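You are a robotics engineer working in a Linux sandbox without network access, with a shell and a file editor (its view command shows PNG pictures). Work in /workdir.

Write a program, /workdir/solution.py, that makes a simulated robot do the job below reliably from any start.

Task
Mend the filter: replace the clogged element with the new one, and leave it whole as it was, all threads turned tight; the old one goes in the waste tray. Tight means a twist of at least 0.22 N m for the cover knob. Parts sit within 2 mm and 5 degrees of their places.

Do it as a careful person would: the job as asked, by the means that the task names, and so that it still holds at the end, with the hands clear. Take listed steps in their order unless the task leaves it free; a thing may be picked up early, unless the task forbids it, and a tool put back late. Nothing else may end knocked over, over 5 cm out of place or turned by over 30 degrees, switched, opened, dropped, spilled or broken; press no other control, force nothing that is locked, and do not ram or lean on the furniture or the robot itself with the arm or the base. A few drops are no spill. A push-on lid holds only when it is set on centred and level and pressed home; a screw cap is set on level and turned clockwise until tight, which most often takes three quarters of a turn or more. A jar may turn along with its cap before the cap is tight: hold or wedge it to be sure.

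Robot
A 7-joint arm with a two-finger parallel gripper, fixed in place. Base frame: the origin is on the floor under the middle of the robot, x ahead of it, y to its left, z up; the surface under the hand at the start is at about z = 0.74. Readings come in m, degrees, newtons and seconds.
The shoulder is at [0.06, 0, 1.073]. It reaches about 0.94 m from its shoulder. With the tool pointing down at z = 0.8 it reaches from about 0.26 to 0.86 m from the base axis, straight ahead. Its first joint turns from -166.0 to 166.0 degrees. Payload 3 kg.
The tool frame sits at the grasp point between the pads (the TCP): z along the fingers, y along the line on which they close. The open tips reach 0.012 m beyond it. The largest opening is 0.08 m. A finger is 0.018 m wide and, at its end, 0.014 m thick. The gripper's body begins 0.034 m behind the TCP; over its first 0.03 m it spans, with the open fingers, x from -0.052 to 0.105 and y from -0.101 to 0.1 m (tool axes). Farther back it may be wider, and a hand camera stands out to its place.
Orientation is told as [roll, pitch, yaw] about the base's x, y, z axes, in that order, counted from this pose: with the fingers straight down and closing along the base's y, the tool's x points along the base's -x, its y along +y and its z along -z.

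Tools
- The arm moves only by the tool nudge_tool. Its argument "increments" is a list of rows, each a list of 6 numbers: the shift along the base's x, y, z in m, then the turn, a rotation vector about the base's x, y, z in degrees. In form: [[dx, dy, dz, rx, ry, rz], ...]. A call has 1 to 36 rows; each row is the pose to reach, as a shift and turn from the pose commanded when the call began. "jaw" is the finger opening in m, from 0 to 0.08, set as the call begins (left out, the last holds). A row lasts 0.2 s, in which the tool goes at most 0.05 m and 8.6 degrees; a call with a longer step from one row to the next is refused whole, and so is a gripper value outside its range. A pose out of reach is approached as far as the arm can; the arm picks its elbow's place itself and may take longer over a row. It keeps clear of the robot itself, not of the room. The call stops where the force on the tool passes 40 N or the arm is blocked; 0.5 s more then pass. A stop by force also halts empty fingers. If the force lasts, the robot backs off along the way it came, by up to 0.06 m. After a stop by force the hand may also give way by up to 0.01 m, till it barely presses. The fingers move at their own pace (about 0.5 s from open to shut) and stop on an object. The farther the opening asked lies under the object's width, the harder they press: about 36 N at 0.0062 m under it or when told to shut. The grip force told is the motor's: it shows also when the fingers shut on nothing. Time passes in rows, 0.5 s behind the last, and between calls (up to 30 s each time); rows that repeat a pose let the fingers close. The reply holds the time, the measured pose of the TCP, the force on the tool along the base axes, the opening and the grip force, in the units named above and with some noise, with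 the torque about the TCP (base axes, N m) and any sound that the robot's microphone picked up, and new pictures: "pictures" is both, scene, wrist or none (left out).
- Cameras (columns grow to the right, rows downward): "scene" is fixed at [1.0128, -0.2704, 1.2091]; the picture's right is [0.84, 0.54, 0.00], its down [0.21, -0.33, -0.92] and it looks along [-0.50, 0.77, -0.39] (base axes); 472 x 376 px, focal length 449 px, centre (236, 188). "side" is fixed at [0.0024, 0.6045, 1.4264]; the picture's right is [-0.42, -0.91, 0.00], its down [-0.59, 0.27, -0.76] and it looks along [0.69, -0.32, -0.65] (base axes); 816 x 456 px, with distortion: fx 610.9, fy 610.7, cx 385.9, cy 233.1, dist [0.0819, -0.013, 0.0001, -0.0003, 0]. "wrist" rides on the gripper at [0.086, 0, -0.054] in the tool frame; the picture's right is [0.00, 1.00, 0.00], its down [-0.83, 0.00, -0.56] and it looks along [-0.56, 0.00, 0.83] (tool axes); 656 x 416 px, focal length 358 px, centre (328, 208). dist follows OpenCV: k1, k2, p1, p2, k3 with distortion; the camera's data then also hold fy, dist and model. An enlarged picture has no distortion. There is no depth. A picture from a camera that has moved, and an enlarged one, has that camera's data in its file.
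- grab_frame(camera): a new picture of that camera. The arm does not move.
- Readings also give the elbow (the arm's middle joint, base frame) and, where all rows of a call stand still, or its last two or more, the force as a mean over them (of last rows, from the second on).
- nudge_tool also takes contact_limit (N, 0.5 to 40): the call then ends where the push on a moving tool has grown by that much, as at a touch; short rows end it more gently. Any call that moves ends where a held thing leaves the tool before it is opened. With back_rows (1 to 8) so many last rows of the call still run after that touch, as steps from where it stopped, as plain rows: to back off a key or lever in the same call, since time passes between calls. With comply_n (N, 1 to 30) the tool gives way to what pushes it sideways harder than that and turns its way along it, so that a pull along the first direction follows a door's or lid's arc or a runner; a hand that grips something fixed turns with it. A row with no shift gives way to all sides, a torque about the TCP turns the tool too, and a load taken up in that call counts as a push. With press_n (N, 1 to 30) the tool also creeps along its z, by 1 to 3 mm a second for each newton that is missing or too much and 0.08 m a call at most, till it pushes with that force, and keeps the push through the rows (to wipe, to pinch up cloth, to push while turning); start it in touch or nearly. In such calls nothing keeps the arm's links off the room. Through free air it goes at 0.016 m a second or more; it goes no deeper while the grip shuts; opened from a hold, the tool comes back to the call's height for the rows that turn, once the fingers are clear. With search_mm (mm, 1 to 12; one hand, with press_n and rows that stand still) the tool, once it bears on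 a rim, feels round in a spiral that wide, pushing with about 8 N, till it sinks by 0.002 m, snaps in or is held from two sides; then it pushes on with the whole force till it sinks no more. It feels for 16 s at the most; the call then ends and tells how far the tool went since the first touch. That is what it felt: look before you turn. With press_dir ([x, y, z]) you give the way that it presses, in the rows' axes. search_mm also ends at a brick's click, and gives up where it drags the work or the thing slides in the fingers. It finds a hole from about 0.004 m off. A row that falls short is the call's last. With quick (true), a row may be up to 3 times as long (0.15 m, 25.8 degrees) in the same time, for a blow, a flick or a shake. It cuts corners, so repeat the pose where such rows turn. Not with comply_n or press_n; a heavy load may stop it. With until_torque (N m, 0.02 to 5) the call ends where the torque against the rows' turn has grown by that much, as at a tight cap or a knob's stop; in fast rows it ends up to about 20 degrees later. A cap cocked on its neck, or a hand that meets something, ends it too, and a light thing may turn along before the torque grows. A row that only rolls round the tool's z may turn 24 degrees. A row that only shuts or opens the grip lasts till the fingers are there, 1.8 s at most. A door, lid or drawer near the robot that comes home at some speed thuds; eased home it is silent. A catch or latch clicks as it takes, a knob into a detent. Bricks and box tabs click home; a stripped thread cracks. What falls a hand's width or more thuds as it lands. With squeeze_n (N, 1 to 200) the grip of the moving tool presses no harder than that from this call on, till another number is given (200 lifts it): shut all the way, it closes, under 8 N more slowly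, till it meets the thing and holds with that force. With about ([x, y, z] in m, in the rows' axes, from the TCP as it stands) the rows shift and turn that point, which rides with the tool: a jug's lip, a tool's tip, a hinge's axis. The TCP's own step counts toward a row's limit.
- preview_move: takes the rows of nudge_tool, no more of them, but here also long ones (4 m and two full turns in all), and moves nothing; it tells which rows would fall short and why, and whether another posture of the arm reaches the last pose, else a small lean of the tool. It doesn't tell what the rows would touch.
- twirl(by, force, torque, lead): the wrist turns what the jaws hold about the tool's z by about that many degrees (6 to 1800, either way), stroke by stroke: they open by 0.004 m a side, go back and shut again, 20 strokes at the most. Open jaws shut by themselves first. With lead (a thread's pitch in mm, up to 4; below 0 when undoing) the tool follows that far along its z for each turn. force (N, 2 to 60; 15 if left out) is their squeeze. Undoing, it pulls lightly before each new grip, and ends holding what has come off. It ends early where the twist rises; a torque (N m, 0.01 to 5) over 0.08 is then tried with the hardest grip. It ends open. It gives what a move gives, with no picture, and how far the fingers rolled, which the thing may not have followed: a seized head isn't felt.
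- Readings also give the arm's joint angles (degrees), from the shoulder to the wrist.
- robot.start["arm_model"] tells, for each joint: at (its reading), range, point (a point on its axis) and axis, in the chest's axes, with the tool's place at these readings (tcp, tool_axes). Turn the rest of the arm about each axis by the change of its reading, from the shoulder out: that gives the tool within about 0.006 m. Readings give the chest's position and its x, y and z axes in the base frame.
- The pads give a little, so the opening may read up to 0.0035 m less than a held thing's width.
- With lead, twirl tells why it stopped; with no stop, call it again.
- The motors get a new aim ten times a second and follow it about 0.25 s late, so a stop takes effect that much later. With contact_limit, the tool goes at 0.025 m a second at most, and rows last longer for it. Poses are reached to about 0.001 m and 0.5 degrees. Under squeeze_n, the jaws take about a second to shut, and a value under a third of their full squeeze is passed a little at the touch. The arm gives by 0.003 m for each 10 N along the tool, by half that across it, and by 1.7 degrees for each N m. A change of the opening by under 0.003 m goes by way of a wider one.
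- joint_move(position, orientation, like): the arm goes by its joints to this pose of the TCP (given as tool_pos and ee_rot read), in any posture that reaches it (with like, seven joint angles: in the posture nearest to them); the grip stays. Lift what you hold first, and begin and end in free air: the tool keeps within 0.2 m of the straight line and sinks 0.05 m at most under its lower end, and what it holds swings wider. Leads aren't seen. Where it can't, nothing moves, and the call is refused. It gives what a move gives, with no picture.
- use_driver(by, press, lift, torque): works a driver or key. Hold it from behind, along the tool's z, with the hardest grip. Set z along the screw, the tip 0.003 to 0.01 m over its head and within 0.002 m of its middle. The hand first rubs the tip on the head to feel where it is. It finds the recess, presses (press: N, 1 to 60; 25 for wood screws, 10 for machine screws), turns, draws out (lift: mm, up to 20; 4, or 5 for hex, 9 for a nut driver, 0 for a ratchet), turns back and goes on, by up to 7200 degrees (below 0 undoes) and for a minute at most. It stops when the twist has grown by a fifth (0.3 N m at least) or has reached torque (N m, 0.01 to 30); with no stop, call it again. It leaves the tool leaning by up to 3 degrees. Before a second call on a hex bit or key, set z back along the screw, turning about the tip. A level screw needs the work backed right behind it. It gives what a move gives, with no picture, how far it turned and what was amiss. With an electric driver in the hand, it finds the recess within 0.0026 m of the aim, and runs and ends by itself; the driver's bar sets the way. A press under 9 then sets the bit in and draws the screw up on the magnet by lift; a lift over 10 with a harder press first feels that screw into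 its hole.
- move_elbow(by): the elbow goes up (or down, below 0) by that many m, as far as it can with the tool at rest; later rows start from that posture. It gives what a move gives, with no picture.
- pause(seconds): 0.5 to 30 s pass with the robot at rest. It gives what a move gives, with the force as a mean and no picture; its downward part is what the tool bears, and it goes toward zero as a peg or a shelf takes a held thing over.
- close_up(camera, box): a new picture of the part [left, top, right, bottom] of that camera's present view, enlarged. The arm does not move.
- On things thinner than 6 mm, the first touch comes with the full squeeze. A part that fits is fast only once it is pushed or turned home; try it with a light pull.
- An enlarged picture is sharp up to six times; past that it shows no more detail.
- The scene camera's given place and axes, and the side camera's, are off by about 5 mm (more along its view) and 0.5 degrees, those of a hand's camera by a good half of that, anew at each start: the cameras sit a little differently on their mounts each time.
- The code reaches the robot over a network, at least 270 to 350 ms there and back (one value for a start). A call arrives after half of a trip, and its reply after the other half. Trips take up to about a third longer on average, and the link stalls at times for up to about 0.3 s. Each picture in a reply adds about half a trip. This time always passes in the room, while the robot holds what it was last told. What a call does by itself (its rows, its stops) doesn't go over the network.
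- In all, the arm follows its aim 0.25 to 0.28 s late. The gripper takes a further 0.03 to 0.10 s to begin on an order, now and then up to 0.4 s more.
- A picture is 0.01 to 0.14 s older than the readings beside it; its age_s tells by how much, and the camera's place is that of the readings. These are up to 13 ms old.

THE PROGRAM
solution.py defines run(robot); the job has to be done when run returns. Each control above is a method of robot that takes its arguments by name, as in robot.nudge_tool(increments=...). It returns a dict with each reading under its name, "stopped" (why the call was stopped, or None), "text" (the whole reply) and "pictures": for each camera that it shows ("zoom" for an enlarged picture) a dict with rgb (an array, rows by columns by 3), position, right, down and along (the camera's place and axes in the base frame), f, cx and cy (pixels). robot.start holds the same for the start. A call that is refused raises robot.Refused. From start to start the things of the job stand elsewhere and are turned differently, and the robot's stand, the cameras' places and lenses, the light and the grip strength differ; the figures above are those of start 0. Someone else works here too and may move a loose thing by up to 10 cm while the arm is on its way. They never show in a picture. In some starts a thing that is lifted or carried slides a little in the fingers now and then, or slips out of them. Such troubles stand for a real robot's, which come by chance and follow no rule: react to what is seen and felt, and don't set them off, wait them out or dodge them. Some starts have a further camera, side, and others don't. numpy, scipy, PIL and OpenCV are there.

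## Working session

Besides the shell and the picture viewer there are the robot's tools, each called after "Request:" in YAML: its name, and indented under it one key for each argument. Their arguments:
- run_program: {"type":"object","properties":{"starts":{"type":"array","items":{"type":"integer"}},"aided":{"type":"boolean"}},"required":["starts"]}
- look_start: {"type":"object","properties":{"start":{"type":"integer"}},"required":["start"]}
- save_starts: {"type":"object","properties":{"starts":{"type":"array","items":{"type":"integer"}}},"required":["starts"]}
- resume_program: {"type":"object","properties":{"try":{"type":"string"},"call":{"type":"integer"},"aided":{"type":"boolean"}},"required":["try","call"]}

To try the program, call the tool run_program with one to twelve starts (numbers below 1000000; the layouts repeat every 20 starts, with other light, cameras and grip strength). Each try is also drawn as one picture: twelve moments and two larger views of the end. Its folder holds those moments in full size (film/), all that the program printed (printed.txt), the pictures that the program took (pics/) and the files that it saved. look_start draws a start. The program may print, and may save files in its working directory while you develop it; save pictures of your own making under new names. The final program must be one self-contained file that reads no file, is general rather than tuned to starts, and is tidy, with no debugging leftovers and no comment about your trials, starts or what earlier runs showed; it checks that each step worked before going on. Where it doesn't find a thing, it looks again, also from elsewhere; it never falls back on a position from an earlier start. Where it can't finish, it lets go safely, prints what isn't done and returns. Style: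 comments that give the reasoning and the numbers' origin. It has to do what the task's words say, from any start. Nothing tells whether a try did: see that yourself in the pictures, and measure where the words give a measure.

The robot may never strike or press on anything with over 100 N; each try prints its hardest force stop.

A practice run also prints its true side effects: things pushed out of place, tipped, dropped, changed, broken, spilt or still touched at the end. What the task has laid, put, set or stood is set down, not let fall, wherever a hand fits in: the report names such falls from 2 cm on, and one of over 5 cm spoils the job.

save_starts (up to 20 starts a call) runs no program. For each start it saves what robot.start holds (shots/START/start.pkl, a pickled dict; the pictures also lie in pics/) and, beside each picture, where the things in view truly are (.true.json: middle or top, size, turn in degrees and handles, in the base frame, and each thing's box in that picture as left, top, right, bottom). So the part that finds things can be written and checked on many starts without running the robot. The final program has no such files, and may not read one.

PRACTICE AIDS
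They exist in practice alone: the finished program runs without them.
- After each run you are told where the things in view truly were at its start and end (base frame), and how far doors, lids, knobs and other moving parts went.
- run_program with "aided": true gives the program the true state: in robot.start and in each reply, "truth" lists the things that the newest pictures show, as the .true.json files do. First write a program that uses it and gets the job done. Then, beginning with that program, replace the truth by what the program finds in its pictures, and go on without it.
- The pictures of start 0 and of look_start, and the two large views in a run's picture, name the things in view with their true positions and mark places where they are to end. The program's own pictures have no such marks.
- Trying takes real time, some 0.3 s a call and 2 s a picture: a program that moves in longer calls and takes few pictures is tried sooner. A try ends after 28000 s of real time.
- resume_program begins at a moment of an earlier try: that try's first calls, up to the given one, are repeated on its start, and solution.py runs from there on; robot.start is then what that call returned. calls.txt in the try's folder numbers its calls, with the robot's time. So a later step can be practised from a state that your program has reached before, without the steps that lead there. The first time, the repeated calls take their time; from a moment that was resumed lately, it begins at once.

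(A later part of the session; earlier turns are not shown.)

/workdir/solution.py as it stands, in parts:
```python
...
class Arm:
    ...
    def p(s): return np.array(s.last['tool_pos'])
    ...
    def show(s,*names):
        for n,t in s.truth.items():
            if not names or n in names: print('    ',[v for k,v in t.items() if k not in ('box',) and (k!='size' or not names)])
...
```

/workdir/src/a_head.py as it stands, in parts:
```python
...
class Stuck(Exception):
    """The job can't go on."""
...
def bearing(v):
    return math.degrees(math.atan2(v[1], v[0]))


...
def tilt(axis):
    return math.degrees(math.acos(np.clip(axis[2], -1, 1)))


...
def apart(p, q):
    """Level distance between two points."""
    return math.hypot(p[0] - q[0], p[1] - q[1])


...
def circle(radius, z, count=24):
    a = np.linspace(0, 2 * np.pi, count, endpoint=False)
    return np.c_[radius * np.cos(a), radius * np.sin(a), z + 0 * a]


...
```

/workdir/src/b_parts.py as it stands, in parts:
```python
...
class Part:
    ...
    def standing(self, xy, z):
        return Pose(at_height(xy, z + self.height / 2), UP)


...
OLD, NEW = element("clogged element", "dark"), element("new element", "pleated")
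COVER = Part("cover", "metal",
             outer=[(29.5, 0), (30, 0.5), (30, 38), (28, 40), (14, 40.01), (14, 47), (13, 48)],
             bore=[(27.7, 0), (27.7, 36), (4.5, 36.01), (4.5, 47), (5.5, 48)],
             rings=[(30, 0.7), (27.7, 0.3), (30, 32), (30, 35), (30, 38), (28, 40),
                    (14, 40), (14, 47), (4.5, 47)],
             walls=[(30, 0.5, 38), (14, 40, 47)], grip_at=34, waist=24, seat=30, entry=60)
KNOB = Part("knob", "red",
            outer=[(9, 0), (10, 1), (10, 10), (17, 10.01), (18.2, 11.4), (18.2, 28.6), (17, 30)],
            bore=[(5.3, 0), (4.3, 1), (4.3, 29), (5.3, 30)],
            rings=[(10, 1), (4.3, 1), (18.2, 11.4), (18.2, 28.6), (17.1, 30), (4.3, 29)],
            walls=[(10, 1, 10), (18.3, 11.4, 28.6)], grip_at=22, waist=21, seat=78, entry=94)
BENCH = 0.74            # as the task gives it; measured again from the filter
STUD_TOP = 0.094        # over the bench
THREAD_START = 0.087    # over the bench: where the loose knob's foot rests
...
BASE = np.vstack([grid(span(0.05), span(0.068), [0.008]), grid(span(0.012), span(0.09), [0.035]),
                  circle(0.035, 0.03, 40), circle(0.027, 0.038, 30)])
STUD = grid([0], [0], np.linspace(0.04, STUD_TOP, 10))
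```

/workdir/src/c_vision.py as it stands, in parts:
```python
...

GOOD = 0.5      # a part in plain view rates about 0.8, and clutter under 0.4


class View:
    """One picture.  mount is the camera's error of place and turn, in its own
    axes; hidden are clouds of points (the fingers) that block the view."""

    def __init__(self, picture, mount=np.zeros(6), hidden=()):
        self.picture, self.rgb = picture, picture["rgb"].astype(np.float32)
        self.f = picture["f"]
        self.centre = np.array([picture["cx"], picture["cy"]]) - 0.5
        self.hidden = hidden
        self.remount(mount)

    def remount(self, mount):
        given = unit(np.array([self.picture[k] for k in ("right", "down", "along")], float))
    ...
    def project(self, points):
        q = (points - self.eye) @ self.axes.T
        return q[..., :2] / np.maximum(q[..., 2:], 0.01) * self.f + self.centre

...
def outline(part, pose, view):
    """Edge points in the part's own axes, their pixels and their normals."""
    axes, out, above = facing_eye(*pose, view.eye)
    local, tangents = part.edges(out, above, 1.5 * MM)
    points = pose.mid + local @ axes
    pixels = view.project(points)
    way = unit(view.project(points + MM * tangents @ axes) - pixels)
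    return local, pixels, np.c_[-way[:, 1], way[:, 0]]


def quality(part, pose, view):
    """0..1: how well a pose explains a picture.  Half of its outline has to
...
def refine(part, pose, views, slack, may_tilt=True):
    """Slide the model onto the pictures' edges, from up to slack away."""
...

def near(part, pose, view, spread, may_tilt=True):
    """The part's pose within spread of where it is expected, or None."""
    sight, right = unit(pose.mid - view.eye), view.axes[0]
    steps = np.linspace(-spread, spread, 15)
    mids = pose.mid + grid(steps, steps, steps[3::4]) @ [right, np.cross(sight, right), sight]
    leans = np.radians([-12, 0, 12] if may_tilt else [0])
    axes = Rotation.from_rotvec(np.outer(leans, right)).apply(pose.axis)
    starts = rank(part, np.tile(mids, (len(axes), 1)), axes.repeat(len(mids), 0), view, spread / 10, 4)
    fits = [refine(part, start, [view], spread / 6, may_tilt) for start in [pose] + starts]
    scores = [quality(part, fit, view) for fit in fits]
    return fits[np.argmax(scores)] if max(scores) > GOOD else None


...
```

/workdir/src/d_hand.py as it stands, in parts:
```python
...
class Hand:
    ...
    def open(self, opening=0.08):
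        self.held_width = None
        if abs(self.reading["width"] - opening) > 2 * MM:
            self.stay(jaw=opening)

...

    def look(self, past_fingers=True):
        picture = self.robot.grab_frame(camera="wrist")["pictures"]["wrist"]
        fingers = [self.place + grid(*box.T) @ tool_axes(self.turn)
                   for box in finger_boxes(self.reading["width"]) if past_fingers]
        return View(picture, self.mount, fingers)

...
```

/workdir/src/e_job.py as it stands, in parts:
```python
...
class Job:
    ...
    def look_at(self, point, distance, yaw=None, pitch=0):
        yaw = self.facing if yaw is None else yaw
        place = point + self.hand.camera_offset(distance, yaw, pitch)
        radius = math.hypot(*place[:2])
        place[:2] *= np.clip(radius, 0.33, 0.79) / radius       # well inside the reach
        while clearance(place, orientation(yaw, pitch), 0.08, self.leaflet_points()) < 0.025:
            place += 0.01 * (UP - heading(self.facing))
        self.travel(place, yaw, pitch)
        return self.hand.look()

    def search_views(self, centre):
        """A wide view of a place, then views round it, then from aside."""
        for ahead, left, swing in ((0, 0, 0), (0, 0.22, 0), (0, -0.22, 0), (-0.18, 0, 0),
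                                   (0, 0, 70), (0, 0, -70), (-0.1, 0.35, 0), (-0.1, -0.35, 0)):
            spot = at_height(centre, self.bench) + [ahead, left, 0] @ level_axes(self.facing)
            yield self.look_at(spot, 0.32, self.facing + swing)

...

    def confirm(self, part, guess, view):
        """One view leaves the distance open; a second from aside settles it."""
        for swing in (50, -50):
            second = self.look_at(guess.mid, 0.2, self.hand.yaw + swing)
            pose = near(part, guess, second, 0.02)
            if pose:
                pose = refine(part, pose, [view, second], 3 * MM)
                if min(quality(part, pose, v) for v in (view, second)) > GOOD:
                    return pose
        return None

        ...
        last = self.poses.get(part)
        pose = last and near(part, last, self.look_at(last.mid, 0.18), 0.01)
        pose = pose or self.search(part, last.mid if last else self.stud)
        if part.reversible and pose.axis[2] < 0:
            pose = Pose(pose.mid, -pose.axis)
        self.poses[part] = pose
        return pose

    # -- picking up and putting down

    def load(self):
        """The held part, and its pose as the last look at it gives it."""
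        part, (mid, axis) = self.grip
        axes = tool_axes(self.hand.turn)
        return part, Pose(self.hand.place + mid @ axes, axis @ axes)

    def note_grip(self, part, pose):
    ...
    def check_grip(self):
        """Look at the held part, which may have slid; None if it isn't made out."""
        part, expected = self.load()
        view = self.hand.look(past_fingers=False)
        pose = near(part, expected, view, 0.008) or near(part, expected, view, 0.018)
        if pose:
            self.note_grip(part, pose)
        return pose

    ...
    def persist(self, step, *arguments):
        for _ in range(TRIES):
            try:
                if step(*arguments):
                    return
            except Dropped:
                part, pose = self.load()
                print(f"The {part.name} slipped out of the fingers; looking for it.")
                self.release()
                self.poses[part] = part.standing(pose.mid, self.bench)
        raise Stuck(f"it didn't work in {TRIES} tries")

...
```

View /tmp/a.png

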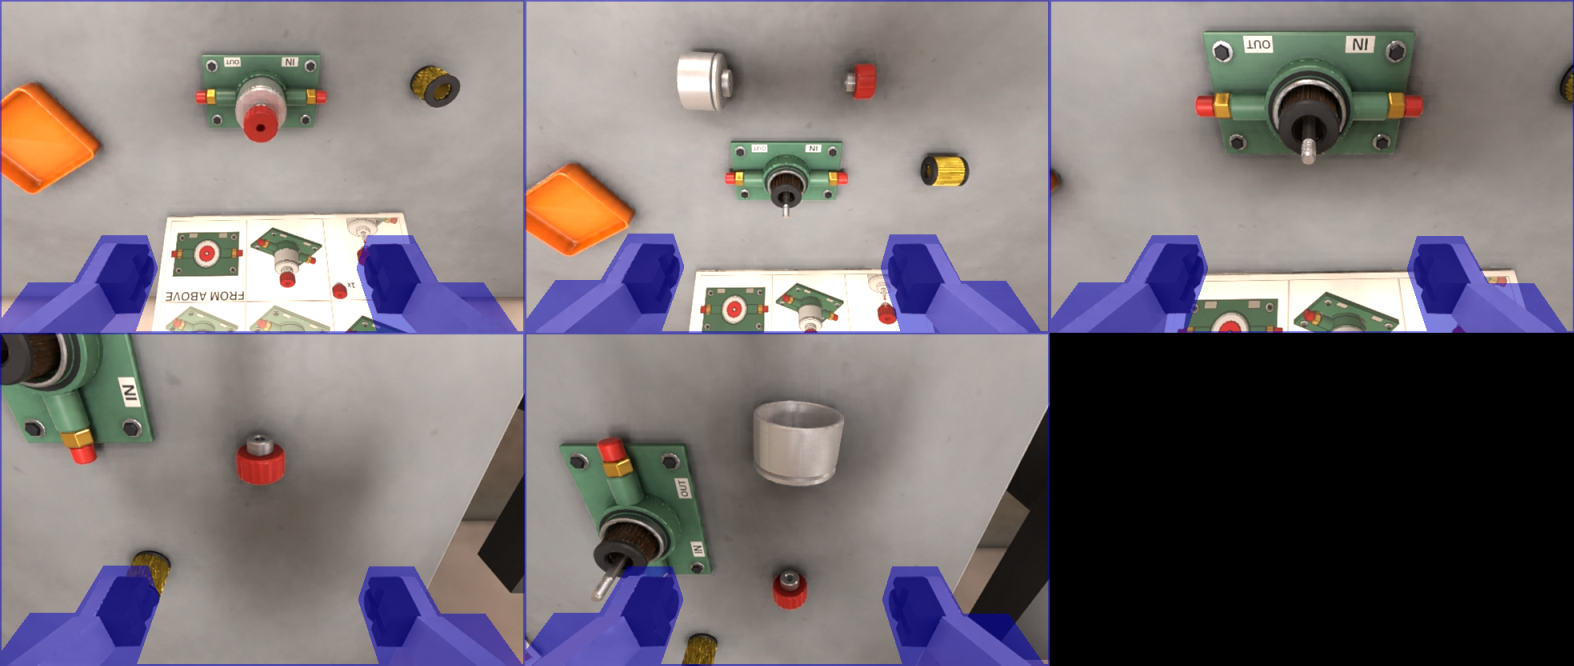

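```bash
cd /workdir; python3 - <<'E'
def sub(f,a,b,n=1):
    s=open(f).read(); assert s.count(a)>=1,(f,a); open(f,'w').write(s.replace(a,b))
c='src/c_vision.py'; e='src/e_job.py'; d='src/d_hand.py'
sub(c,'''GOOD = 0.5      # a part in plain view rates about 0.8, and clutter under 0.4
''','''# A part in plain view rates about 0.8, the same part taken the wrong way round
# up to 0.65, and clutter about 0.4.
SURE, GOOD = 0.7, 0.5
''')
sub(c,'''    axes; hidden are clouds of points (the fingers) that block the view."""

    def __init__(self, picture, mount=np.zeros(6), hidden=()):''','''    axes; hidden are clouds of points (the fingers) that block the view, and
    the well round the stud hides what is in it."""

    def __init__(self, picture, mount=np.zeros(6), hidden=(), stud=np.zeros(3)):''')
sub(c,"self.hidden = hidden","self.hidden, self.stud = hidden, stud")
sub(c,'''    points = pose.mid + local @ axes
    pixels = view.project(points)
''','''    x, y, z = (pose.mid + local @ axes - view.stud).T
    shown = (np.hypot(x, y) > 0.025) | (z > WELL_RIM)
    local, tangents = local[shown], tangents[shown]
    points = pose.mid + local @ axes
    pixels = view.project(points)
''')
sub('src/b_parts.py',"STUD_TOP = 0.094        # over the bench","STUD_TOP, WELL_RIM = 0.094, 0.038       # over the bench")
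sub('src/b_parts.py',"circle(0.027, 0.038, 30)","circle(0.027, WELL_RIM, 30)")
sub(c,"def near(part, pose, view, spread, may_tilt=True):","def near(part, pose, view, spread, may_tilt=True, least=GOOD):")
sub(c,"if max(scores) > GOOD else None","if max(scores) > least else None")
sub(d,'''    def look(self, past_fingers=True):''','''    def look(self, stud, past_fingers=True):''')
sub(d,"return View(picture, self.mount, fingers)","return View(picture, self.mount, fingers, stud)")
sub(e,"return self.hand.look()","return self.hand.look(self.stud)")
sub(e,"hand.look(past_fingers=False)","hand.look(self.stud, past_fingers=False)")
s=open(e).read(); i=s.index("    def confirm("); j=s.index("    # -- picking up")
s=s[:i]+'''    def confirm(self, part, guesses, view):
        """One view leaves the distance open, and which end is which; a second
        one from aside settles both."""
        rivals = [guess for guess in guesses if apart(guess.mid, guesses[0].mid) < 0.04][:3]
        if not part.reversible:
            rivals.append(Pose(rivals[0].mid, -rivals[0].axis))
        yaw = self.hand.yaw
        for swing in (50, -50):
            views = [view, self.look_at(rivals[0].mid, 0.18, yaw + swing)]
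            poses = [near(part, guess, views[1], 0.02) for guess in rivals]
            poses = [refine(part, pose, views, 3 * MM) for pose in poses if pose]
            scores = [np.mean([quality(part, pose, v) for v in views]) for pose in poses]
            if max(scores, default=0) > (SURE + GOOD) / 2:
                return poses[np.argmax(scores)]
        return None

    def search(self, part, centre):
        for view in self.search_views(centre):
            # Standing or lying on the bench first, then leaning on something.
            for floor, tilts in ((0, (0, 90, 180)), (0.012, range(15, 180, 15))):
                tilts = [t for t in tilts if t <= 90 or not part.reversible]
                guesses = self.guesses(part, view, self.bench + floor, tilts)
                pose = guesses and self.confirm(part, guesses, view)
                if pose:
                    return pose
        raise Stuck(f"the {part.name} wasn't found")

    def locate(self, part):
        """Look where the part was last, and search if it isn't there."""
        last = self.poses.get(part)
        pose = last and near(part, last, self.look_at(last.mid, 0.18), 0.01, least=SURE)
        pose = pose or self.search(part, last.mid if last else self.stud)
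        if part.reversible and pose.axis[2] < 0:
            pose = Pose(pose.mid, -pose.axis)
        self.poses[part] = pose
        return pose

'''+s[j:]
s=s.replace('''                self.poses[part] = part.standing(pose.mid, self.bench)
''','''                self.poses[part] = self.search(part, pose.mid)
''')
open(e,'w').write(s)
E
cat > dev/debug.py <<'E'


# ======================= development logging only
import pickle as _pk, sys as _sys, time as _time
_log=open('log.txt','w'); _st=dict(n=0,truth={},job=None)
_names={KNOB:'cover knob',COVER:'filter cover',NEW:'new element',OLD:'clogged element'}
def _L(*a): print(*a,file=_log,flush=True)
def _r(v,k=1000,d=1): return np.round(np.array(v,float)*k,d).tolist()
def _P(p): return None if p is None else '%s tilt %.1f@%d'%(_r(p.mid),tilt(p.axis),bearing(p.axis))
class _Robot:
    def __init__(s,r): s.r=r; s.start=r.start; s.Refused=r.Refused; s.n=0
    def __getattr__(s,name):
        def f(**k):
            r=getattr(s.r,name)(**k); s.n+=1
            for t in r.get('truth',[]): _st['truth'][t['name']]=t
            if name not in('grab_frame','preview_move'):
                kk={a:b for a,b in k.items() if a!='increments'}
                ex=[l for l in r['text'].split('\n') if l.startswith(('out of','fingers rolled','sound','heard','felt','search','press'))or 'hear' in l or 'sound' in l]
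                _L('   #%d'%s.n,name[:5],len(k.get('increments',[])),kk or '',r['clock'],_r(r['tool_pos']),r['ee_rot'],'F',r['wrist_force'],'w',r['width'],(r['stopped'] or '')[:110],ex or '')
            elif name=='preview_move' and 'short' in r['text']: _L('   #%d preview short'%s.n)
            return r
        return f
def _wrapf(name):
    g=globals()[name]
    def f(part,pose,view,spread,*a,**k):
        r=g(part,pose,view,spread,*a,**k); t=_st['truth'].get(_names[part])
        _st['n']+=1
        q=quality(part,r,view) if r else 0
        if _SAVE or q<0.65: _pk.dump(dict(part=part.name,pose=tuple(pose),pic=view.picture,mount=_st['job'].hand.mount,hidden=view.hidden,stud=view.stud,spread=spread,res=r and tuple(r),truth=t),open('n_%03d.pkl'%_st['n'],'wb'))
        _L('  near',_st['n'],part.name,_P(r),'q %.2f'%q,'moved',r and _r(r.mid-pose.mid),('err %s tilt %s'%(_r(r.mid-t['centre']),t['tilt']) if r and t else ''))
        return r
    globals()[name]=f
_SAVE=False
_wrapf('near')
def _wrapm(name,show=lambda j,r:r):
    g=getattr(Job,name)
    def f(self,*a,**k):
        _st['job']=self
        _L('>',name,*[x.name if isinstance(x,Part) else _P(x) if isinstance(x,Pose) else _r(x) if isinstance(x,np.ndarray) else round(x,1) if isinstance(x,float) else '' for x in a],'#%d'%self.robot.n)
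        r=g(self,*a,**k); _L('<',name,show(self,r)); return r
    setattr(Job,name,f)
for _n in 'put_aside discard fit tighten grasp unscrew set_down lower_onto_stud plan_grip check_waste take'.split(): _wrapm(_n)
for _n in 'search confirm'.split(): _wrapm(_n,lambda j,r:_P(r))
_wrapm('guesses',lambda j,r:[_P(p) for p in r[:3]])
_wrapm('find_tray',lambda j,r:j.tray)
_wrapm('measure_filter',lambda j,r:(r,_r(j.stud),_r(j.hand.mount[:3]),_r(j.hand.mount[3:],57.3,2),round(j.facing,1),j.leaflet and _r(j.leaflet,d=0)))
_run=run
def run(robot):
    _run(_Robot(robot))
E
cat > dev/mk.sh <<'E'
#!/bin/bash
# mk.sh [extra files]: build solution.py
cd /workdir; cat src/*.py "$@" > solution.py; python3 -m py_compile solution.py && wc -l solution.py
E
chmod +x dev/mk.sh; echo "_SAVE=True" > /tmp/sv.py; dev/mk.sh dev/debug.py /tmp/sv.py
```

```text
1251 solution.py
```

Request:
run_program:
  starts: [3]
  aided: true

```text
start 3: the program ran to its end; ended at 3827 s after 870 calls; force stops 0; side effects: none; picture: runs/013_start3/film.png
truly, at the start (base frame, m): new element middle [0.574, 0.167, 0.763], turned 96.0 degrees; filter cover middle [0.59, -0.05, 0.794], turned -90.0 degrees; cover knob middle [0.59, -0.05, 0.833], turned -90.0 degrees; waste tray inside top [0.66, -0.381, 0.744], turned -59.0 degrees
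truly, at the end (base frame, m): new element middle [0.59, -0.05, 0.777], turned 97.0 degrees; filter cover middle [0.59, -0.05, 0.794], turned -90.0 degrees; cover knob middle [0.457, -0.126, 0.755], turned 15.0 degrees; clogged element middle [0.664, -0.38, 0.767], turned -119.0 degrees; waste tray inside top [0.66, -0.381, 0.744], turned -59.0 degrees; filter leaflet middle [0.911, -0.007, 0.873], turned -89.0 degrees; waste tray middle [0.66, -0.381, 0.755], turned -59.0 degrees
Done: find the filter, the new element and the tray.
Done: undo the knob.
Done: take the cover off.
Done: put the clogged element in the tray.
Done: fit the new element.
Done: fit the cover.
Stopped, as it didn't work in 8 tries. Not done: screw the knob on tight; see that the clogged element is still in the tray.
```

```bash
cd /workdir; L=runs/013_start3/log.txt; wc -l $L; grep -v "^   #" $L | cut -c1-170 | head -120
```

```text
1170 runs/013_start3/log.txt
> measure_filter  [588.4, -51.0, 740.0] #2
  near 1 knob [591.0, -50.6, 826.3] tilt 0.0@0 q 0.83 moved [2.6, 0.4, -6.7] err [1.0, -0.6, -6.7] tilt 0
  near 2 cover [592.4, -50.8, 784.7] tilt 0.0@0 q 0.62 moved [3.9, 0.2, -9.3] err [2.4, -0.8, -9.3] tilt 0
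  near 3 knob [590.8, -50.9, 827.7] tilt 0.0@0 q 0.85 moved [2.4, 0.1, -5.3] err [0.8, -0.9, -5.3] tilt 0
  near 4 cover [590.2, -50.8, 789.9] tilt 0.0@0 q 0.61 moved [1.8, 0.2, -4.1] err [0.2, -0.8, -4.1] tilt 0
  near 5 knob [591.4, -47.9, 828.4] tilt 0.0@0 q 0.76 moved [-0.0, 2.8, 0.7] err [1.4, 2.1, -4.6] tilt 0
  near 6 cover [591.1, -48.4, 790.3] tilt 0.0@0 q 0.64 moved [-0.3, 2.3, 1.5] err [1.1, 1.6, -3.7] tilt 0
  near 7 knob [590.5, -49.2, 828.6] tilt 0.0@0 q 0.84 moved [1.7, -0.4, 0.2] err [0.5, 0.8, -4.4] tilt 0
  near 8 cover [590.3, -48.9, 789.9] tilt 0.0@0 q 0.57 moved [1.5, -0.2, 0.6] err [0.3, 1.1, -4.1] tilt 0
  near 9 knob [588.8, -48.2, 830.5] tilt 0.0@0 q 0.73 moved [-1.8, 0.5, 1.8] err [-1.2, 1.8, -2.5] tilt 0
  near 10 cover [591.7, -48.1, 790.1] tilt 0.0@0 q 0.78 moved [1.1, 0.6, 0.4] err [1.7, 1.9, -3.9] tilt 0
< measure_filter (True, [590.6, -48.5, 737.1], [1.1, -3.2, -3.0], [-0.9, 0.69, -0.18], -0.0, [[819.0, -214.0, 740.0], [812.0, 198.0, 740.0]])
> search new element [590.6, -48.5, 737.1] #10
> guesses new element  0.7  #12
< guesses ['[572.3, 173.9, 761.1] tilt 0.5@-124', '[578.7, 184.1, 750.9] tilt 4.6@97']
> confirm new element   #12
  near 11 new element [571.5, 168.1, 760.3] tilt 0.8@-78 q 0.76 moved [-0.8, -5.8, -0.8] err [-2.5, 1.1, -2.7] tilt 0
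  near 12 new element [571.5, 168.1, 760.3] tilt 0.7@-79 q 0.75 moved [-7.2, -16.0, 9.4] err [-2.5, 1.1, -2.7] tilt 0
  near 13 new element [574.6, 169.2, 760.0] tilt 0.6@-168 q 0.79 moved [2.3, -4.6, -1.2] err [0.6, 2.2, -3.0] tilt 0
  near 14 new element [574.6, 169.2, 759.9] tilt 0.6@-169 q 0.80 moved [-4.1, -14.9, 9.1] err [0.6, 2.2, -3.1] tilt 0
< confirm None
> guesses new element  0.7  #16
< guesses ['[569.6, 170.0, 764.9] tilt 1.2@31', '[570.9, 171.7, 763.5] tilt 4.6@-123', '[568.3, 165.7, 772.1] tilt 87.5@62']
> confirm new element   #16
  near 15 new element [573.0, 169.5, 759.7] tilt 0.7@-109 q 0.78 moved [3.4, -0.4, -5.2] err [-1.0, 2.5, -3.3] tilt 0
  near 16 new element [573.0, 169.6, 759.7] tilt 0.9@-102 q 0.78 moved [2.0, -2.1, -3.7] err [-1.0, 2.6, -3.3] tilt 0
  near 17 new element None q 0.00 moved None 
< confirm [571.6, 169.8, 762.4] tilt 2.1@-179
< search [571.6, 169.8, 762.4] tilt 2.1@-179
> find_tray #18
< find_tray (array([ 0.66275144, -0.37847811,  0.73711255]), 121.40763282775879)
> put_aside knob #22
  near 18 knob [588.7, -47.6, 830.0] tilt 0.9@-91 q 0.84 moved [-1.9, 0.8, -0.1] err [-1.3, 2.4, -3.0] tilt 0
> grasp knob [588.7, -47.6, 830.0] tilt 0.9@-91 #24
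> plan_grip knob [588.7, -47.6, 830.0] tilt 0.9@-91 #24
< plan_grip (-0.02591705322265625, 0, np.float64(0.056400000000000006))
  near 19 knob [587.6, -48.6, 831.2] tilt 0.8@-112 q 0.72 moved [-1.0, -1.0, 1.2] err [-2.4, 1.4, -1.8] tilt 0
  near 20 knob [587.3, -48.8, 831.5] tilt 0.7@-122 q 0.79 moved [-0.4, -0.2, 0.3] err [-2.7, 1.2, -1.5] tilt 0
< grasp True
> unscrew #32
< unscrew True
  near 21 knob [592.0, -48.5, 866.6] tilt 1.5@88 q 0.85 moved [2.4, 1.2, 0.4] err [2.0, 1.5, -1.4] tilt 1
> set_down [455.5, -128.4, 737.1] 90.0 0.0 #55
  near 22 knob [454.2, -128.3, 866.7] tilt 1.9@-32 q 0.89 moved [-0.7, 0.7, 0.2] err [-1.8, -2.3, -1.3] tilt 1
  near 23 knob [454.5, -128.4, 767.5] tilt 1.7@-29 q 0.84 moved [-0.4, -0.2, 0.1] err [-1.5, -2.4, -1.5] tilt 1
  near 24 knob [454.8, -129.3, 754.0] tilt 1.6@-12 q 0.84 moved [0.5, -0.8, 0.1] err [-1.2, -2.3, -1.0] tilt 1
< set_down True
  near 25 knob [454.1, -123.5, 753.1] tilt 1.6@-62 q 0.86 moved [-0.8, 5.8, -0.9] err [-1.9, 2.5, -1.9] tilt 0
< put_aside True
> put_aside cover #65
  near 26 cover [588.6, -47.5, 791.8] tilt 1.0@-135 q 0.82 moved [-2.0, 0.9, 0.7] err [-1.4, 2.5, -2.2] tilt 0
> grasp cover [588.6, -47.5, 791.8] tilt 1.0@-135 #67
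> plan_grip cover [588.6, -47.5, 791.8] tilt 1.0@-135 #67
< plan_grip (-0.02591705322265625, 0, 0.08)
  near 27 cover [587.7, -48.5, 792.3] tilt 0.9@-136 q 0.88 moved [-0.9, -0.9, 0.5] err [-2.3, 1.5, -1.7] tilt 0
  near 28 cover [587.0, -47.6, 792.5] tilt 1.0@-115 q 0.87 moved [-0.7, 0.9, 0.2] err [-3.0, 2.4, -1.5] tilt 0
< grasp True
  near 29 cover [587.3, -45.5, 875.0] tilt 1.0@-128 q 0.81 moved [0.6, -0.2, -0.0] err [-2.7, 1.5, -2.0] tilt 0
> set_down [455.6, -8.4, 737.1] -0.0 0.0 #78
  near 30 cover [455.7, -9.7, 876.2] tilt 1.0@-133 q 0.85 moved [0.1, 0.2, 0.3] err [-2.3, 1.3, -1.8] tilt 0
  near 31 cover [455.4, -7.9, 776.1] tilt 1.4@-131 q 0.89 moved [-0.2, -0.3, -0.2] err [-2.6, 2.1, -1.9] tilt 1
  near 32 cover [455.6, -8.8, 762.5] tilt 1.3@-135 q 0.90 moved [-0.1, -0.1, -0.3] err [-2.4, 1.2, -1.5] tilt 0
< set_down True
  near 33 cover [456.9, -7.7, 761.1] tilt 1.1@-141 q 0.81 moved [1.3, 1.1, -1.4] err [-1.1, 2.3, -2.9] tilt 0
< put_aside True
> discard #88
  near 34 clogged element None q 0.00 moved None 
> search clogged element [590.6, -48.5, 774.1] #90
> guesses clogged element  0.7  #92
< guesses ['[591.9, -46.0, 772.6] tilt 1.2@172', '[591.5, -46.0, 773.0] tilt 1.0@172', '[591.3, -45.8, 773.2] tilt 179.1@30']
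> confirm clogged element   #92
  near 35 clogged element [587.4, -48.6, 774.2] tilt 1.4@-62 q 0.68 moved [-4.5, -2.6, 1.5] err [-2.6, 1.4, -2.8] tilt 0
  near 36 clogged element [587.4, -48.6, 774.1] tilt 1.5@-63 q 0.69 moved [-4.1, -2.6, 1.1] err [-2.6, 1.4, -2.9] tilt 0
  near 37 clogged element [587.3, -48.7, 774.2] tilt 178.6@121 q 0.70 moved [-4.0, -2.8, 1.0] err [-2.7, 1.3, -2.8] tilt 0
  near 38 clogged element [590.9, -47.2, 774.3] tilt 1.5@-161 q 0.68 moved [-0.9, -1.2, 1.6] err [0.9, 2.8, -2.7] tilt 0
  near 39 clogged element [591.0, -47.3, 774.2] tilt 1.6@-163 q 0.68 moved [-0.5, -1.2, 1.2] err [1.0, 2.7, -2.8] tilt 0
  near 40 clogged element [590.9, -47.2, 774.3] tilt 178.5@19 q 0.69 moved [-0.4, -1.4, 1.1] err [0.9, 2.8, -2.7] tilt 0
< confirm [589.8, -46.3, 775.5] tilt 1.2@-69
< search [589.8, -46.3, 775.5] tilt 1.2@-69
> grasp clogged element [589.8, -46.3, 775.5] tilt 1.2@-69 #96
> plan_grip clogged element [589.8, -46.3, 775.5] tilt 1.2@-69 #96
< plan_grip (-0.02591705322265625, 0, np.float64(0.06))
  near 41 clogged element [588.0, -48.5, 775.0] tilt 0.9@-140 q 0.80 moved [-1.8, -2.2, -0.5] err [-2.0, 1.5, -2.0] tilt 0
  near 42 clogged element [587.8, -47.5, 775.4] tilt 1.0@151 q 0.75 moved [-0.2, 1.0, 0.4] err [-2.2, 1.5, -1.6] tilt 1
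< grasp True
  near 43 clogged element [587.4, -47.3, 874.0] tilt 0.7@135 q 0.81 moved [-0.4, -0.0, -0.1] err [-2.6, 1.7, -2.0] tilt 1
> find_tray #107
< find_tray (array([ 0.66258985, -0.37781513,  0.73711255]), 121.1490650177002)
> set_down [662.6, -377.8, 741.1] -29.7 0.0 #114
  near 44 clogged element None q 0.00 moved None 
  near 45 clogged element None q 0.00 moved None 
  near 46 clogged element [662.5, -378.2, 779.2] tilt 0.8@98 q 0.82 moved [-0.8, -0.4, 0.3] err [-1.5, 2.8, -1.8] tilt 1
  near 47 clogged element [662.3, -377.2, 765.7] tilt 0.8@94 q 0.77 moved [0.5, 0.1, 0.1] err [-1.7, 2.8, -1.3] tilt 1
< set_down True
> find_tray #121
< find_tray (array([ 0.66242391, -0.3778975 ,  0.73711255]), 121.12074851989746)
  near 48 clogged element [662.9, -377.1, 763.3] tilt 0.9@-127 q 0.77 moved [0.7, 0.1, -2.4] err [-1.1, 2.9, -3.7] tilt 0
< discard True
> fit new element #126
  near 49 new element [572.9, 169.6, 759.9] tilt 0.6@-122 q 0.77 moved [1.2, -0.2, -2.5] err [-1.1, 2.6, -3.1] tilt 0
> take new element [572.9, 169.6, 759.9] tilt 0.6@-122 #128
> grasp new element [572.9, 169.6, 759.9] tilt 0.6@-122 #128
> plan_grip new element [572.9, 169.6, 759.9] tilt 0.6@-122 #128
< plan_grip (np.float64(-0.02591705322265625), 0, np.float64(0.06))
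  near 50 new element [571.2, 168.7, 761.3] tilt 0.8@-125 q 0.87 moved [-1.7, -0.9, 1.4] err [-2.8, 1.7, -1.7] tilt 0
  near 51 new element [571.0, 169.9, 761.5] tilt 1.1@-117 q 0.85 moved [-0.1, 1.3, 0.2] err [-3.0, 1.9, -1.5] tilt 0
< grasp True
  near 52 new element [571.7, 169.5, 874.3] tilt 1.2@-119 q 0.83 moved [0.5, 0.2, 0.1] err [-2.3, 1.5, -1.7] tilt 0
< take True
> lower_onto_stud new element #139
  near 53 new element [586.7, -47.2, 874.6] tilt 1.1@-119 q 0.83 moved [0.0, 0.3, 0.3] err [-2.3, 1.8, -1.4] tilt 0
  near 54 new element [587.3, -46.8, 808.8] tilt 1.0@-114 q 0.80 moved [-0.6, -0.4, -0.1] err [-2.7, 2.2, -1.2] tilt 0
  near 55 new element [588.5, -47.8, 778.8] tilt 1.2@-128 q 0.80 moved [0.8, 0.2, -0.5] err [-1.5, 2.2, -2.2] tilt 0
< lower_onto_stud True
  near 56 new element None q 0.00 moved None 
> search new element [588.5, -47.8, 778.8] #152
> guesses new element  0.7  #154
< guesses ['[590.5, -45.4, 773.3] tilt 0.6@-95', '[590.4, -45.4, 773.4] tilt 0.7@-96', '[600.1, -50.5, 765.8] tilt 17.6@135']
> confirm new element   #154
  near 57 new element [587.2, -48.5, 774.6] tilt 0.9@-83 q 0.66 moved [-3.3, -3.1, 1.3] err [-2.8, 1.5, -2.4] tilt 0
```

```bash
cd /workdir; L=runs/013_start3/log.txt; n=$(grep -n "> lower_onto_stud cover" $L | head -1 | cut -d: -f1); sed -n "$n,+78p" $L | cut -c1-230
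```

```text
> lower_onto_stud cover #196
   #197 nudge 5  519.2 [587.2, -48.2, 885.3] [-0.1, 0.0, -0.1] F [-0.4, -0.1, 0.0] w 0.0596  
  near 75 cover [587.7, -46.8, 876.1] tilt 0.9@-136 q 0.83 moved [0.3, 0.0, -0.4] err [-2.3, 1.2, -1.9] tilt 0
   #199 nudge 10 {'contact_limit': 4} 523.0 [586.1, -49.8, 846.3] [-0.1, 0.0, -0.2] F [0.3, -0.4, -2.3] w 0.0596  
   #200 nudge 2 {'contact_limit': 4} 524.2 [586.4, -49.3, 841.3] [0.0, 0.0, -0.1] F [-0.3, -0.1, -1.1] w 0.0596  
  near 76 cover [586.7, -47.7, 832.5] tilt 0.9@-131 q 0.83 moved [-0.2, 0.1, 0.4] err [-2.3, 1.3, -1.5] tilt 0
   #202 nudge 2 {'contact_limit': 4} 526.5 [586.7, -49.0, 837.1] [0.0, 0.0, -0.1] F [-1.0, 1.0, -1.6] w 0.0596  
   #203 nudge 1 {'contact_limit': 4} 527.5 [586.4, -49.5, 834.3] [0.0, 0.0, -0.1] F [0.2, -1.2, -1.6] w 0.0596  
   #204 nudge 18 {'contact_limit': 4} 532.2 [587.2, -49.6, 801.2] [0.0, 0.0, -0.1] F [-0.5, 0.1, 0.8] w 0.0596 stopped in row 18: the force on the tool changed by as much as was asked; the commanded pose now lies on the r 
  near 77 cover [587.5, -48.2, 792.3] tilt 0.9@-138 q 0.87 moved [0.0, -0.1, -0.2] err [-2.5, 1.8, -1.7] tilt 0
< lower_onto_stud True
   #206 nudge 3 {'jaw': 0.08} 534.8 [587.1, -49.6, 801.2] [0.0, 0.0, -0.1] F [0.7, -0.4, -0.8] w 0.08  
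   #207 nudge 6  536.9 [587.4, -48.6, 887.7] [0.0, 0.0, -0.1] F [0.1, 0.2, 0.3] w 0.08  
   #208 nudge 1  538.0 [588.7, -47.4, 896.9] [0.0, 0.0, -0.1] F [0.0, -0.7, -0.6] w 0.08  
  near 78 cover [588.7, -47.0, 791.9] tilt 1.1@-137 q 0.82 moved [1.2, 1.1, -0.4] err [-1.3, 3.0, -2.1] tilt 0
< fit False
> fit cover #209
   #210 nudge 1  540.1 [589.8, -46.7, 896.7] [0.0, 0.0, -0.1] F [-0.1, 0.5, -0.8] w 0.08  
  near 79 cover [588.8, -47.1, 791.8] tilt 1.1@-137 q 0.82 moved [0.1, -0.0, -0.1] err [-1.2, 2.9, -2.2] tilt 0
> take cover [588.8, -47.1, 791.8] tilt 1.1@-137 #211
> grasp cover [588.8, -47.1, 791.8] tilt 1.1@-137 #211
> plan_grip cover [588.8, -47.1, 791.8] tilt 1.1@-137 #211
< plan_grip (-0.02591705322265625, 0, 0.08)
   #212 nudge 1  542.2 [588.6, -46.9, 886.9] [0.0, 0.0, -0.1] F [-0.1, -0.5, 0.1] w 0.08  
   #213 nudge 12 {'contact_limit': 4} 545.5 [589.1, -48.0, 831.4] [0.0, 0.0, -0.1] F [0.2, -0.4, 0.4] w 0.08  
   #214 nudge 4 {'contact_limit': 4} 547.1 [588.3, -47.7, 813.6] [0.0, 0.0, -0.1] F [0.0, 0.3, 0.2] w 0.08  
   #215 nudge 3 {'contact_limit': 4} 548.6 [588.9, -46.9, 802.4] [0.0, 0.0, -0.1] F [0.2, -0.1, -1.4] w 0.08  
  near 80 cover [587.7, -48.0, 792.2] tilt 0.9@-134 q 0.87 moved [-1.0, -1.0, 0.4] err [-2.3, 2.0, -1.8] tilt 0
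   #217 nudge 1 {'contact_limit': 4} 550.6 [587.6, -47.8, 802.5] [0.0, 0.0, -0.1] F [0.7, -1.1, 0.3] w 0.08  
   #218 nudge 5 {'jaw': 0, 'squeeze_n': 30} 552.7 [587.4, -49.6, 802.2] [0.0, 0.0, -0.1] F [-0.2, -3.2, 0.3] w 0.0596  
  near 81 cover [587.5, -47.9, 792.4] tilt 0.9@-138 q 0.85 moved [-0.2, 0.1, 0.2] err [-2.5, 2.1, -1.6] tilt 0
< grasp True
   #220 nudge 6 {'contact_limit': 12} 557.9 [587.6, -48.5, 885.4] [0.0, 0.0, -0.1] F [0.4, 0.6, -0.5] w 0.0596  
  near 82 cover [587.6, -46.9, 875.3] tilt 0.9@-133 q 0.81 moved [-0.1, -0.1, -0.3] err [-2.4, 2.1, -1.7] tilt 0
< take True
> lower_onto_stud cover #221
   #222 nudge 1  559.8 [587.7, -48.4, 885.2] [0.0, 0.0, 0.0] F [-0.2, -1.1, -0.8] w 0.0596  
  near 83 cover [587.6, -46.9, 875.2] tilt 0.9@-133 q 0.81 moved [-0.1, -0.1, 0.1] err [-2.4, 2.1, -1.8] tilt 0
   #224 nudge 10 {'contact_limit': 4} 563.7 [586.5, -49.4, 847.4] [0.0, 0.0, 0.0] F [0.5, 0.2, -0.5] w 0.0596  
   #225 nudge 2 {'contact_limit': 4} 564.9 [587.0, -48.7, 842.1] [0.0, 0.0, 0.0] F [-0.6, 0.0, -0.9] w 0.0596  
  near 84 cover [586.9, -47.7, 832.2] tilt 0.8@-130 q 0.82 moved [0.0, -0.5, 0.1] err [-3.1, 1.3, -1.8] tilt 0
   #227 nudge 1 {'contact_limit': 4} 567.0 [587.2, -48.8, 838.4] [0.0, 0.0, 0.0] F [0.7, -0.7, -1.8] w 0.0596  
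   #228 nudge 1 {'contact_limit': 4} 568.0 [587.0, -49.0, 836.1] [0.0, 0.0, 0.0] F [0.4, -0.3, -0.9] w 0.0596  
   #229 nudge 19 {'contact_limit': 4} 569.9 [587.2, -49.3, 829.4] [0.0, 0.0, 0.0] F [0.0, -0.5, -0.7] w 0.0596 stopped in row 5: the force on the tool changed by as much as was asked; the commanded pose now lies on the ro 
   #230 nudge 8 {'press_n': 8, 'comply_n': 2} 572.3 [587.2, -49.5, 808.5] [0.0, 0.0, 0.0] F [0.0, 0.1, -1.2] w 0.0596  
   #231 nudge 3 {'press_n': 10, 'search_mm': 4} 578.4 [587.6, -50.2, 802.4] [0.0, -0.1, -0.1] F [0.4, 0.5, -0.6] w 0.0596 stopped in row 3: it sank and bears again, or is held from two sides; the commanded pose is now the measured
  near 85 cover [588.0, -48.5, 792.1] tilt 0.8@-138 q 0.86 moved [0.5, 0.7, -0.3] err [-2.0, 1.5, -1.9] tilt 0
< lower_onto_stud True
   #233 nudge 3 {'jaw': 0.08} 581.1 [587.7, -50.2, 802.4] [0.0, 0.0, 0.0] F [0.3, 0.0, -0.6] w 0.0798  
   #234 nudge 6  583.2 [587.8, -50.7, 886.5] [0.0, -0.1, 0.0] F [-0.1, -0.2, 0.0] w 0.0798  
   #235 nudge 1  584.3 [589.2, -48.0, 895.8] [0.0, 0.0, 0.0] F [-0.4, 0.5, 0.5] w 0.0798  
  near 86 cover [589.0, -47.8, 791.8] tilt 1.1@-140 q 0.80 moved [1.0, 0.7, -0.3] err [-1.0, 2.2, -2.2] tilt 0
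< fit True
> tighten #236
> fit knob #236
   #237 nudge 6  587.3 [455.6, -123.2, 887.3] [0.1, -0.2, 0.0] F [-0.3, 1.1, -0.2] w 0.0798  
  near 87 knob [454.1, -123.4, 753.4] tilt 1.7@-69 q 0.87 moved [0.1, 0.2, 0.3] err [-1.9, 2.6, -1.6] tilt 0
> take knob [454.1, -123.4, 753.4] tilt 1.7@-69 #238
> grasp knob [454.1, -123.4, 753.4] tilt 1.7@-69 #238
> plan_grip knob [454.1, -123.4, 753.4] tilt 1.7@-69 #238
< plan_grip (np.float64(-0.02591705322265625), 0, np.float64(0.056400000000000006))
   #240 nudge 3 {'jaw': np.float64(0.056400000000000006)} 590.5 [455.9, -123.0, 887.3] [0.0, 0.0, 0.0] F [-0.8, 0.1, -0.6] w 0.056  
   #241 nudge 1  591.5 [454.4, -124.2, 886.9] [0.0, 0.0, 0.0] F [0.0, 0.6, 0.1] w 0.056  
   #242 nudge 20 {'contact_limit': 4} 596.4 [454.7, -123.9, 791.0] [0.0, 0.0, 0.0] F [0.7, -0.3, -1.1] w 0.056  
   #243 nudge 4 {'contact_limit': 4} 598.1 [454.1, -123.6, 772.4] [0.0, 0.0, 0.0] F [0.9, 0.1, -0.4] w 0.056  
   #244 nudge 3 {'contact_limit': 4} 599.6 [454.7, -123.4, 760.3] [0.0, 0.0, 0.0] F [0.3, -0.2, -0.5] w 0.056  
  near 88 knob [452.7, -125.0, 753.8] tilt 0.6@-66 q 0.78 moved [-1.5, -1.7, 0.4] err [-3.3, 1.0, -1.2] tilt 0
   #246 nudge 2 {'contact_limit': 4} 601.6 [452.4, -124.9, 760.3] [0.0, 0.0, 0.0] F [-0.7, 0.8, -0.7] w 0.056  
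   #247 nudge 5 {'jaw': 0, 'squeeze_n': 30} 603.6 [452.5, -124.8, 760.4] [0.0, 0.0, 0.0] F [-1.0, -0.1, -0.1] w 0.0353  
  near 89 knob [451.9, -123.3, 753.7] tilt 1.1@-43 q 0.73 moved [-0.8, 1.7, -0.0] err [-4.1, 1.7, -1.3] tilt 0
< grasp True
   #249 nudge 8 {'contact_limit': 12} 609.8 [452.5, -124.1, 873.0] [0.0, 0.0, 0.0] F [0.5, 0.1, 0.2] w 0.0353  
  near 90 knob [453.0, -122.9, 866.0] tilt 0.9@-107 q 0.71 moved [1.1, -0.3, -0.4] err [-3.0, 1.1, -2.0] tilt 0
< take True
> lower_onto_stud knob #250
   #251 nudge 6  612.7 [587.6, -49.4, 872.6] [-0.1, 0.0, 0.0] F [-0.3, -1.3, -0.5] w 0.0353  
  near 91 knob [588.1, -48.1, 865.8] tilt 0.9@-117 q 0.72 moved [-0.1, 0.2, 0.2] err [-2.9, 1.9, -1.2] tilt 0
   #253 nudge 1 {'contact_limit': 4} 614.6 [586.6, -50.0, 869.6] [0.0, 0.0, 0.0] F [0.2, -0.6, 0.0] w 0.0353  
   #254 nudge 2 {'contact_limit': 4} 615.9 [586.9, -50.8, 864.8] [0.0, 0.0, 0.0] F [-0.7, 0.0, -0.4] w 0.0353  
```

```bash
cd /workdir; L=runs/013_start3/log.txt; n=$(grep -n "> lower_onto_stud knob" $L | head -1 | cut -d: -f1); sed -n "$((n+5)),+42p" $L | cut -c1-250; grep -n "^< tighten\|^< lower_onto\|search_mm" $L | cut -c1-200 | tail -28
```

```text
  near 92 knob [587.3, -49.3, 857.7] tilt 0.9@-113 q 0.72 moved [-0.1, 0.1, -0.3] err [-2.7, 1.7, -1.3] tilt 0
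   #256 nudge 1 {'contact_limit': 4} 617.7 [587.1, -51.0, 861.4] [0.0, 0.0, -0.1] F [0.6, -0.3, -0.7] w 0.0353  
   #257 nudge 1 {'contact_limit': 4} 618.8 [586.9, -50.5, 857.8] [0.0, 0.0, 0.0] F [-0.3, 0.0, -0.1] w 0.0353  
   #258 nudge 7 {'contact_limit': 4} 621.2 [586.6, -50.1, 846.3] [-0.1, 0.0, -0.1] F [-0.2, 1.1, 0.3] w 0.0353 stopped in row 7: the force on the tool changed by as much as was asked; the commanded pose now lies on the ro 
  near 93 knob [587.5, -48.5, 838.7] tilt 0.7@-108 q 0.72 moved [0.5, 0.1, -0.6] err [-2.5, 1.5, -1.3] tilt 0
< lower_onto_stud True
   #260 nudge 3 {'jaw': np.float64(0.056400000000000006)} 623.8 [586.6, -50.1, 846.3] [-0.1, 0.0, -0.1] F [0.2, 0.4, 0.5] w 0.0565  
   #261 nudge 3  625.3 [586.6, -50.6, 887.1] [-0.1, -0.1, -0.1] F [0.0, 0.3, 0.0] w 0.0565  
   #262 nudge 2  626.6 [588.7, -49.1, 942.7] [0.0, -0.1, -0.1] F [-0.1, 0.2, -0.4] w 0.0565  
  near 94 knob [589.0, -47.3, 837.5] tilt 0.9@-92 q 0.83 moved [1.5, 1.2, -1.2] err [-1.0, 2.7, -2.5] tilt 0
< fit True
> grasp knob [589.0, -47.3, 837.5] tilt 0.9@-92 #263
> plan_grip knob [589.0, -47.3, 837.5] tilt 0.9@-92 #263
< plan_grip (-0.02591705322265625, 0, np.float64(0.056400000000000006))
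   #264 nudge 2  628.7 [588.6, -47.5, 887.5] [-0.1, 0.0, -0.1] F [-0.4, 0.1, 0.2] w 0.0565  
   #265 nudge 3 {'contact_limit': 4} 630.1 [588.8, -47.2, 874.8] [-0.1, 0.0, -0.1] F [-0.1, 0.9, 0.5] w 0.0565  
   #266 nudge 4 {'contact_limit': 4} 631.8 [588.9, -47.1, 856.1] [-0.1, 0.0, 0.0] F [-0.5, 0.3, -0.6] w 0.0565  
   #267 nudge 3 {'contact_limit': 4} 633.2 [589.4, -47.1, 844.5] [-0.1, 0.0, -0.1] F [0.8, -0.3, 0.1] w 0.0565  
  near 95 knob [587.5, -48.4, 838.7] tilt 0.8@-107 q 0.77 moved [-1.5, -1.1, 1.2] err [-2.5, 1.6, -1.3] tilt 0
   #269 nudge 2 {'contact_limit': 4} 635.3 [587.8, -48.3, 845.8] [-0.1, 0.0, -0.1] F [0.6, 0.5, -0.7] w 0.0565  
   #270 nudge 5 {'jaw': 0, 'squeeze_n': 30} 637.3 [587.7, -49.9, 845.7] [-0.3, -0.1, -0.1] F [2.9, -4.8, -0.5] w 0.0354  
  near 96 knob [587.4, -48.5, 838.7] tilt 0.6@-107 q 0.68 moved [-0.1, -0.2, -0.0] err [-2.6, 1.5, -1.3] tilt 0
< grasp True
   #272 nudge 3 {'press_n': 4} 639.7 [587.7, -49.9, 845.7] [-0.2, -0.1, -0.1] F [-0.2, -5.5, 4.9] w 0.0354  
   #273 twirl 0 {'by': 1800, 'force': 20, 'lead': 1.25, 'torque': 0.35} 704.9 [590.4, -49.6, 842.4] [-0.4, -0.2, -140.4] F [1.1, 0.0, 0.3] w 0.0547  ['fingers rolled: 1040.0']
   #274 twirl 0 {'by': 1800, 'force': 20, 'lead': 1.25, 'torque': 0.35} 767.4 [590.2, -49.8, 838.6] [0.4, 0.4, -141.6] F [0.6, 0.5, -0.3] w 0.0547  ['fingers rolled: 900.0']
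   #275 twirl 0 {'by': 1800, 'force': 20, 'lead': 1.25, 'torque': 0.35} 802.1 [590.2, -49.7, 837.3] [0.0, -0.4, 20.6] F [0.1, 0.4, -0.6] w 0.0547 the twist at the wrist rose to the torque asked for ['fingers rolled: 234.0']
   #276 nudge 3 {'jaw': 0.08} 803.8 [590.2, -49.7, 837.3] [0.0, -0.4, 20.6] F [-0.4, -0.2, -0.2] w 0.0798  
   #277 nudge 4  805.5 [589.5, -50.1, 887.0] [-0.2, 0.0, 20.6] F [-0.4, 0.8, -0.1] w 0.0798  
   #278 nudge 4  807.2 [589.5, -48.6, 943.5] [-0.2, -0.2, 0.0] F [-0.4, 0.3, 0.1] w 0.0798  
  near 97 knob [588.6, -47.6, 830.0] tilt 0.4@-54 q 0.84 moved [1.2, 1.0, -8.7] err [-1.4, 2.4, -3.0] tilt 0
> put_aside knob #279
   #280 nudge 1  809.1 [589.6, -47.4, 935.2] [-0.2, -0.2, 0.0] F [-0.6, 0.2, 0.4] w 0.0798  
  near 98 knob [588.8, -47.5, 830.5] tilt 0.6@-94 q 0.86 moved [0.1, 0.1, 0.5] err [-1.2, 2.5, -2.5] tilt 0
> grasp knob [588.8, -47.5, 830.5] tilt 0.6@-94 #281
> plan_grip knob [588.8, -47.5, 830.5] tilt 0.6@-94 #281
< plan_grip (-0.02591705322265625, 0, np.float64(0.056400000000000006))
   #282 nudge 3 {'jaw': np.float64(0.056400000000000006)} 811.8 [589.7, -47.4, 934.4] [-0.2, -0.2, 0.0] F [0.2, 0.3, 0.3] w 0.0569  
   #283 nudge 2  813.0 [588.5, -47.1, 886.7] [-0.2, 0.0, 0.0] F [0.2, 0.9, 0.5] w 0.0569  
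   #284 nudge 4 {'contact_limit': 4} 814.8 [589.3, -47.7, 867.3] [-0.2, 0.0, 0.0] F [0.3, 0.2, -0.7] w 0.0569  
   #285 nudge 4 {'contact_limit': 4} 816.5 [588.5, -48.3, 849.3] [-0.2, 0.0, 0.0] F [-0.1, 0.4, 0.3] w 0.0569  
   #286 nudge 3 {'contact_limit': 4} 817.9 [589.2, -47.5, 837.7] [-0.2, 0.0, 0.0] F [1.1, 0.2, -0.1] w 0.0569  
  near 99 knob [587.0, -48.7, 831.4] tilt 0.4@-129 q 0.79 moved [-1.7, -1.2, 0.9] err [-3.0, 1.3, -1.6] tilt 0
207:< lower_onto_stud True
256:< lower_onto_stud True
292:< lower_onto_stud True
327:   #231 nudge 3 {'press_n': 10, 'search_mm': 4} 578.4 [587.6, -50.2, 802.4] [0.0, -0.1, -0.1] F [0.4, 0.5, -0.6] w 0.0596 stopped in row 3: it sank and bears again, or is held from two sides; the 
329:< lower_onto_stud True
366:< lower_onto_stud True
449:< tighten False
466:< tighten False
515:< lower_onto_stud True
598:< tighten False
629:< lower_onto_stud True
712:< tighten False
743:< lower_onto_stud True
826:< tighten False
857:< lower_onto_stud True
940:< tighten False
971:< lower_onto_stud True
1054:< tighten False
1085:< lower_onto_stud True
1168:< tighten False
```

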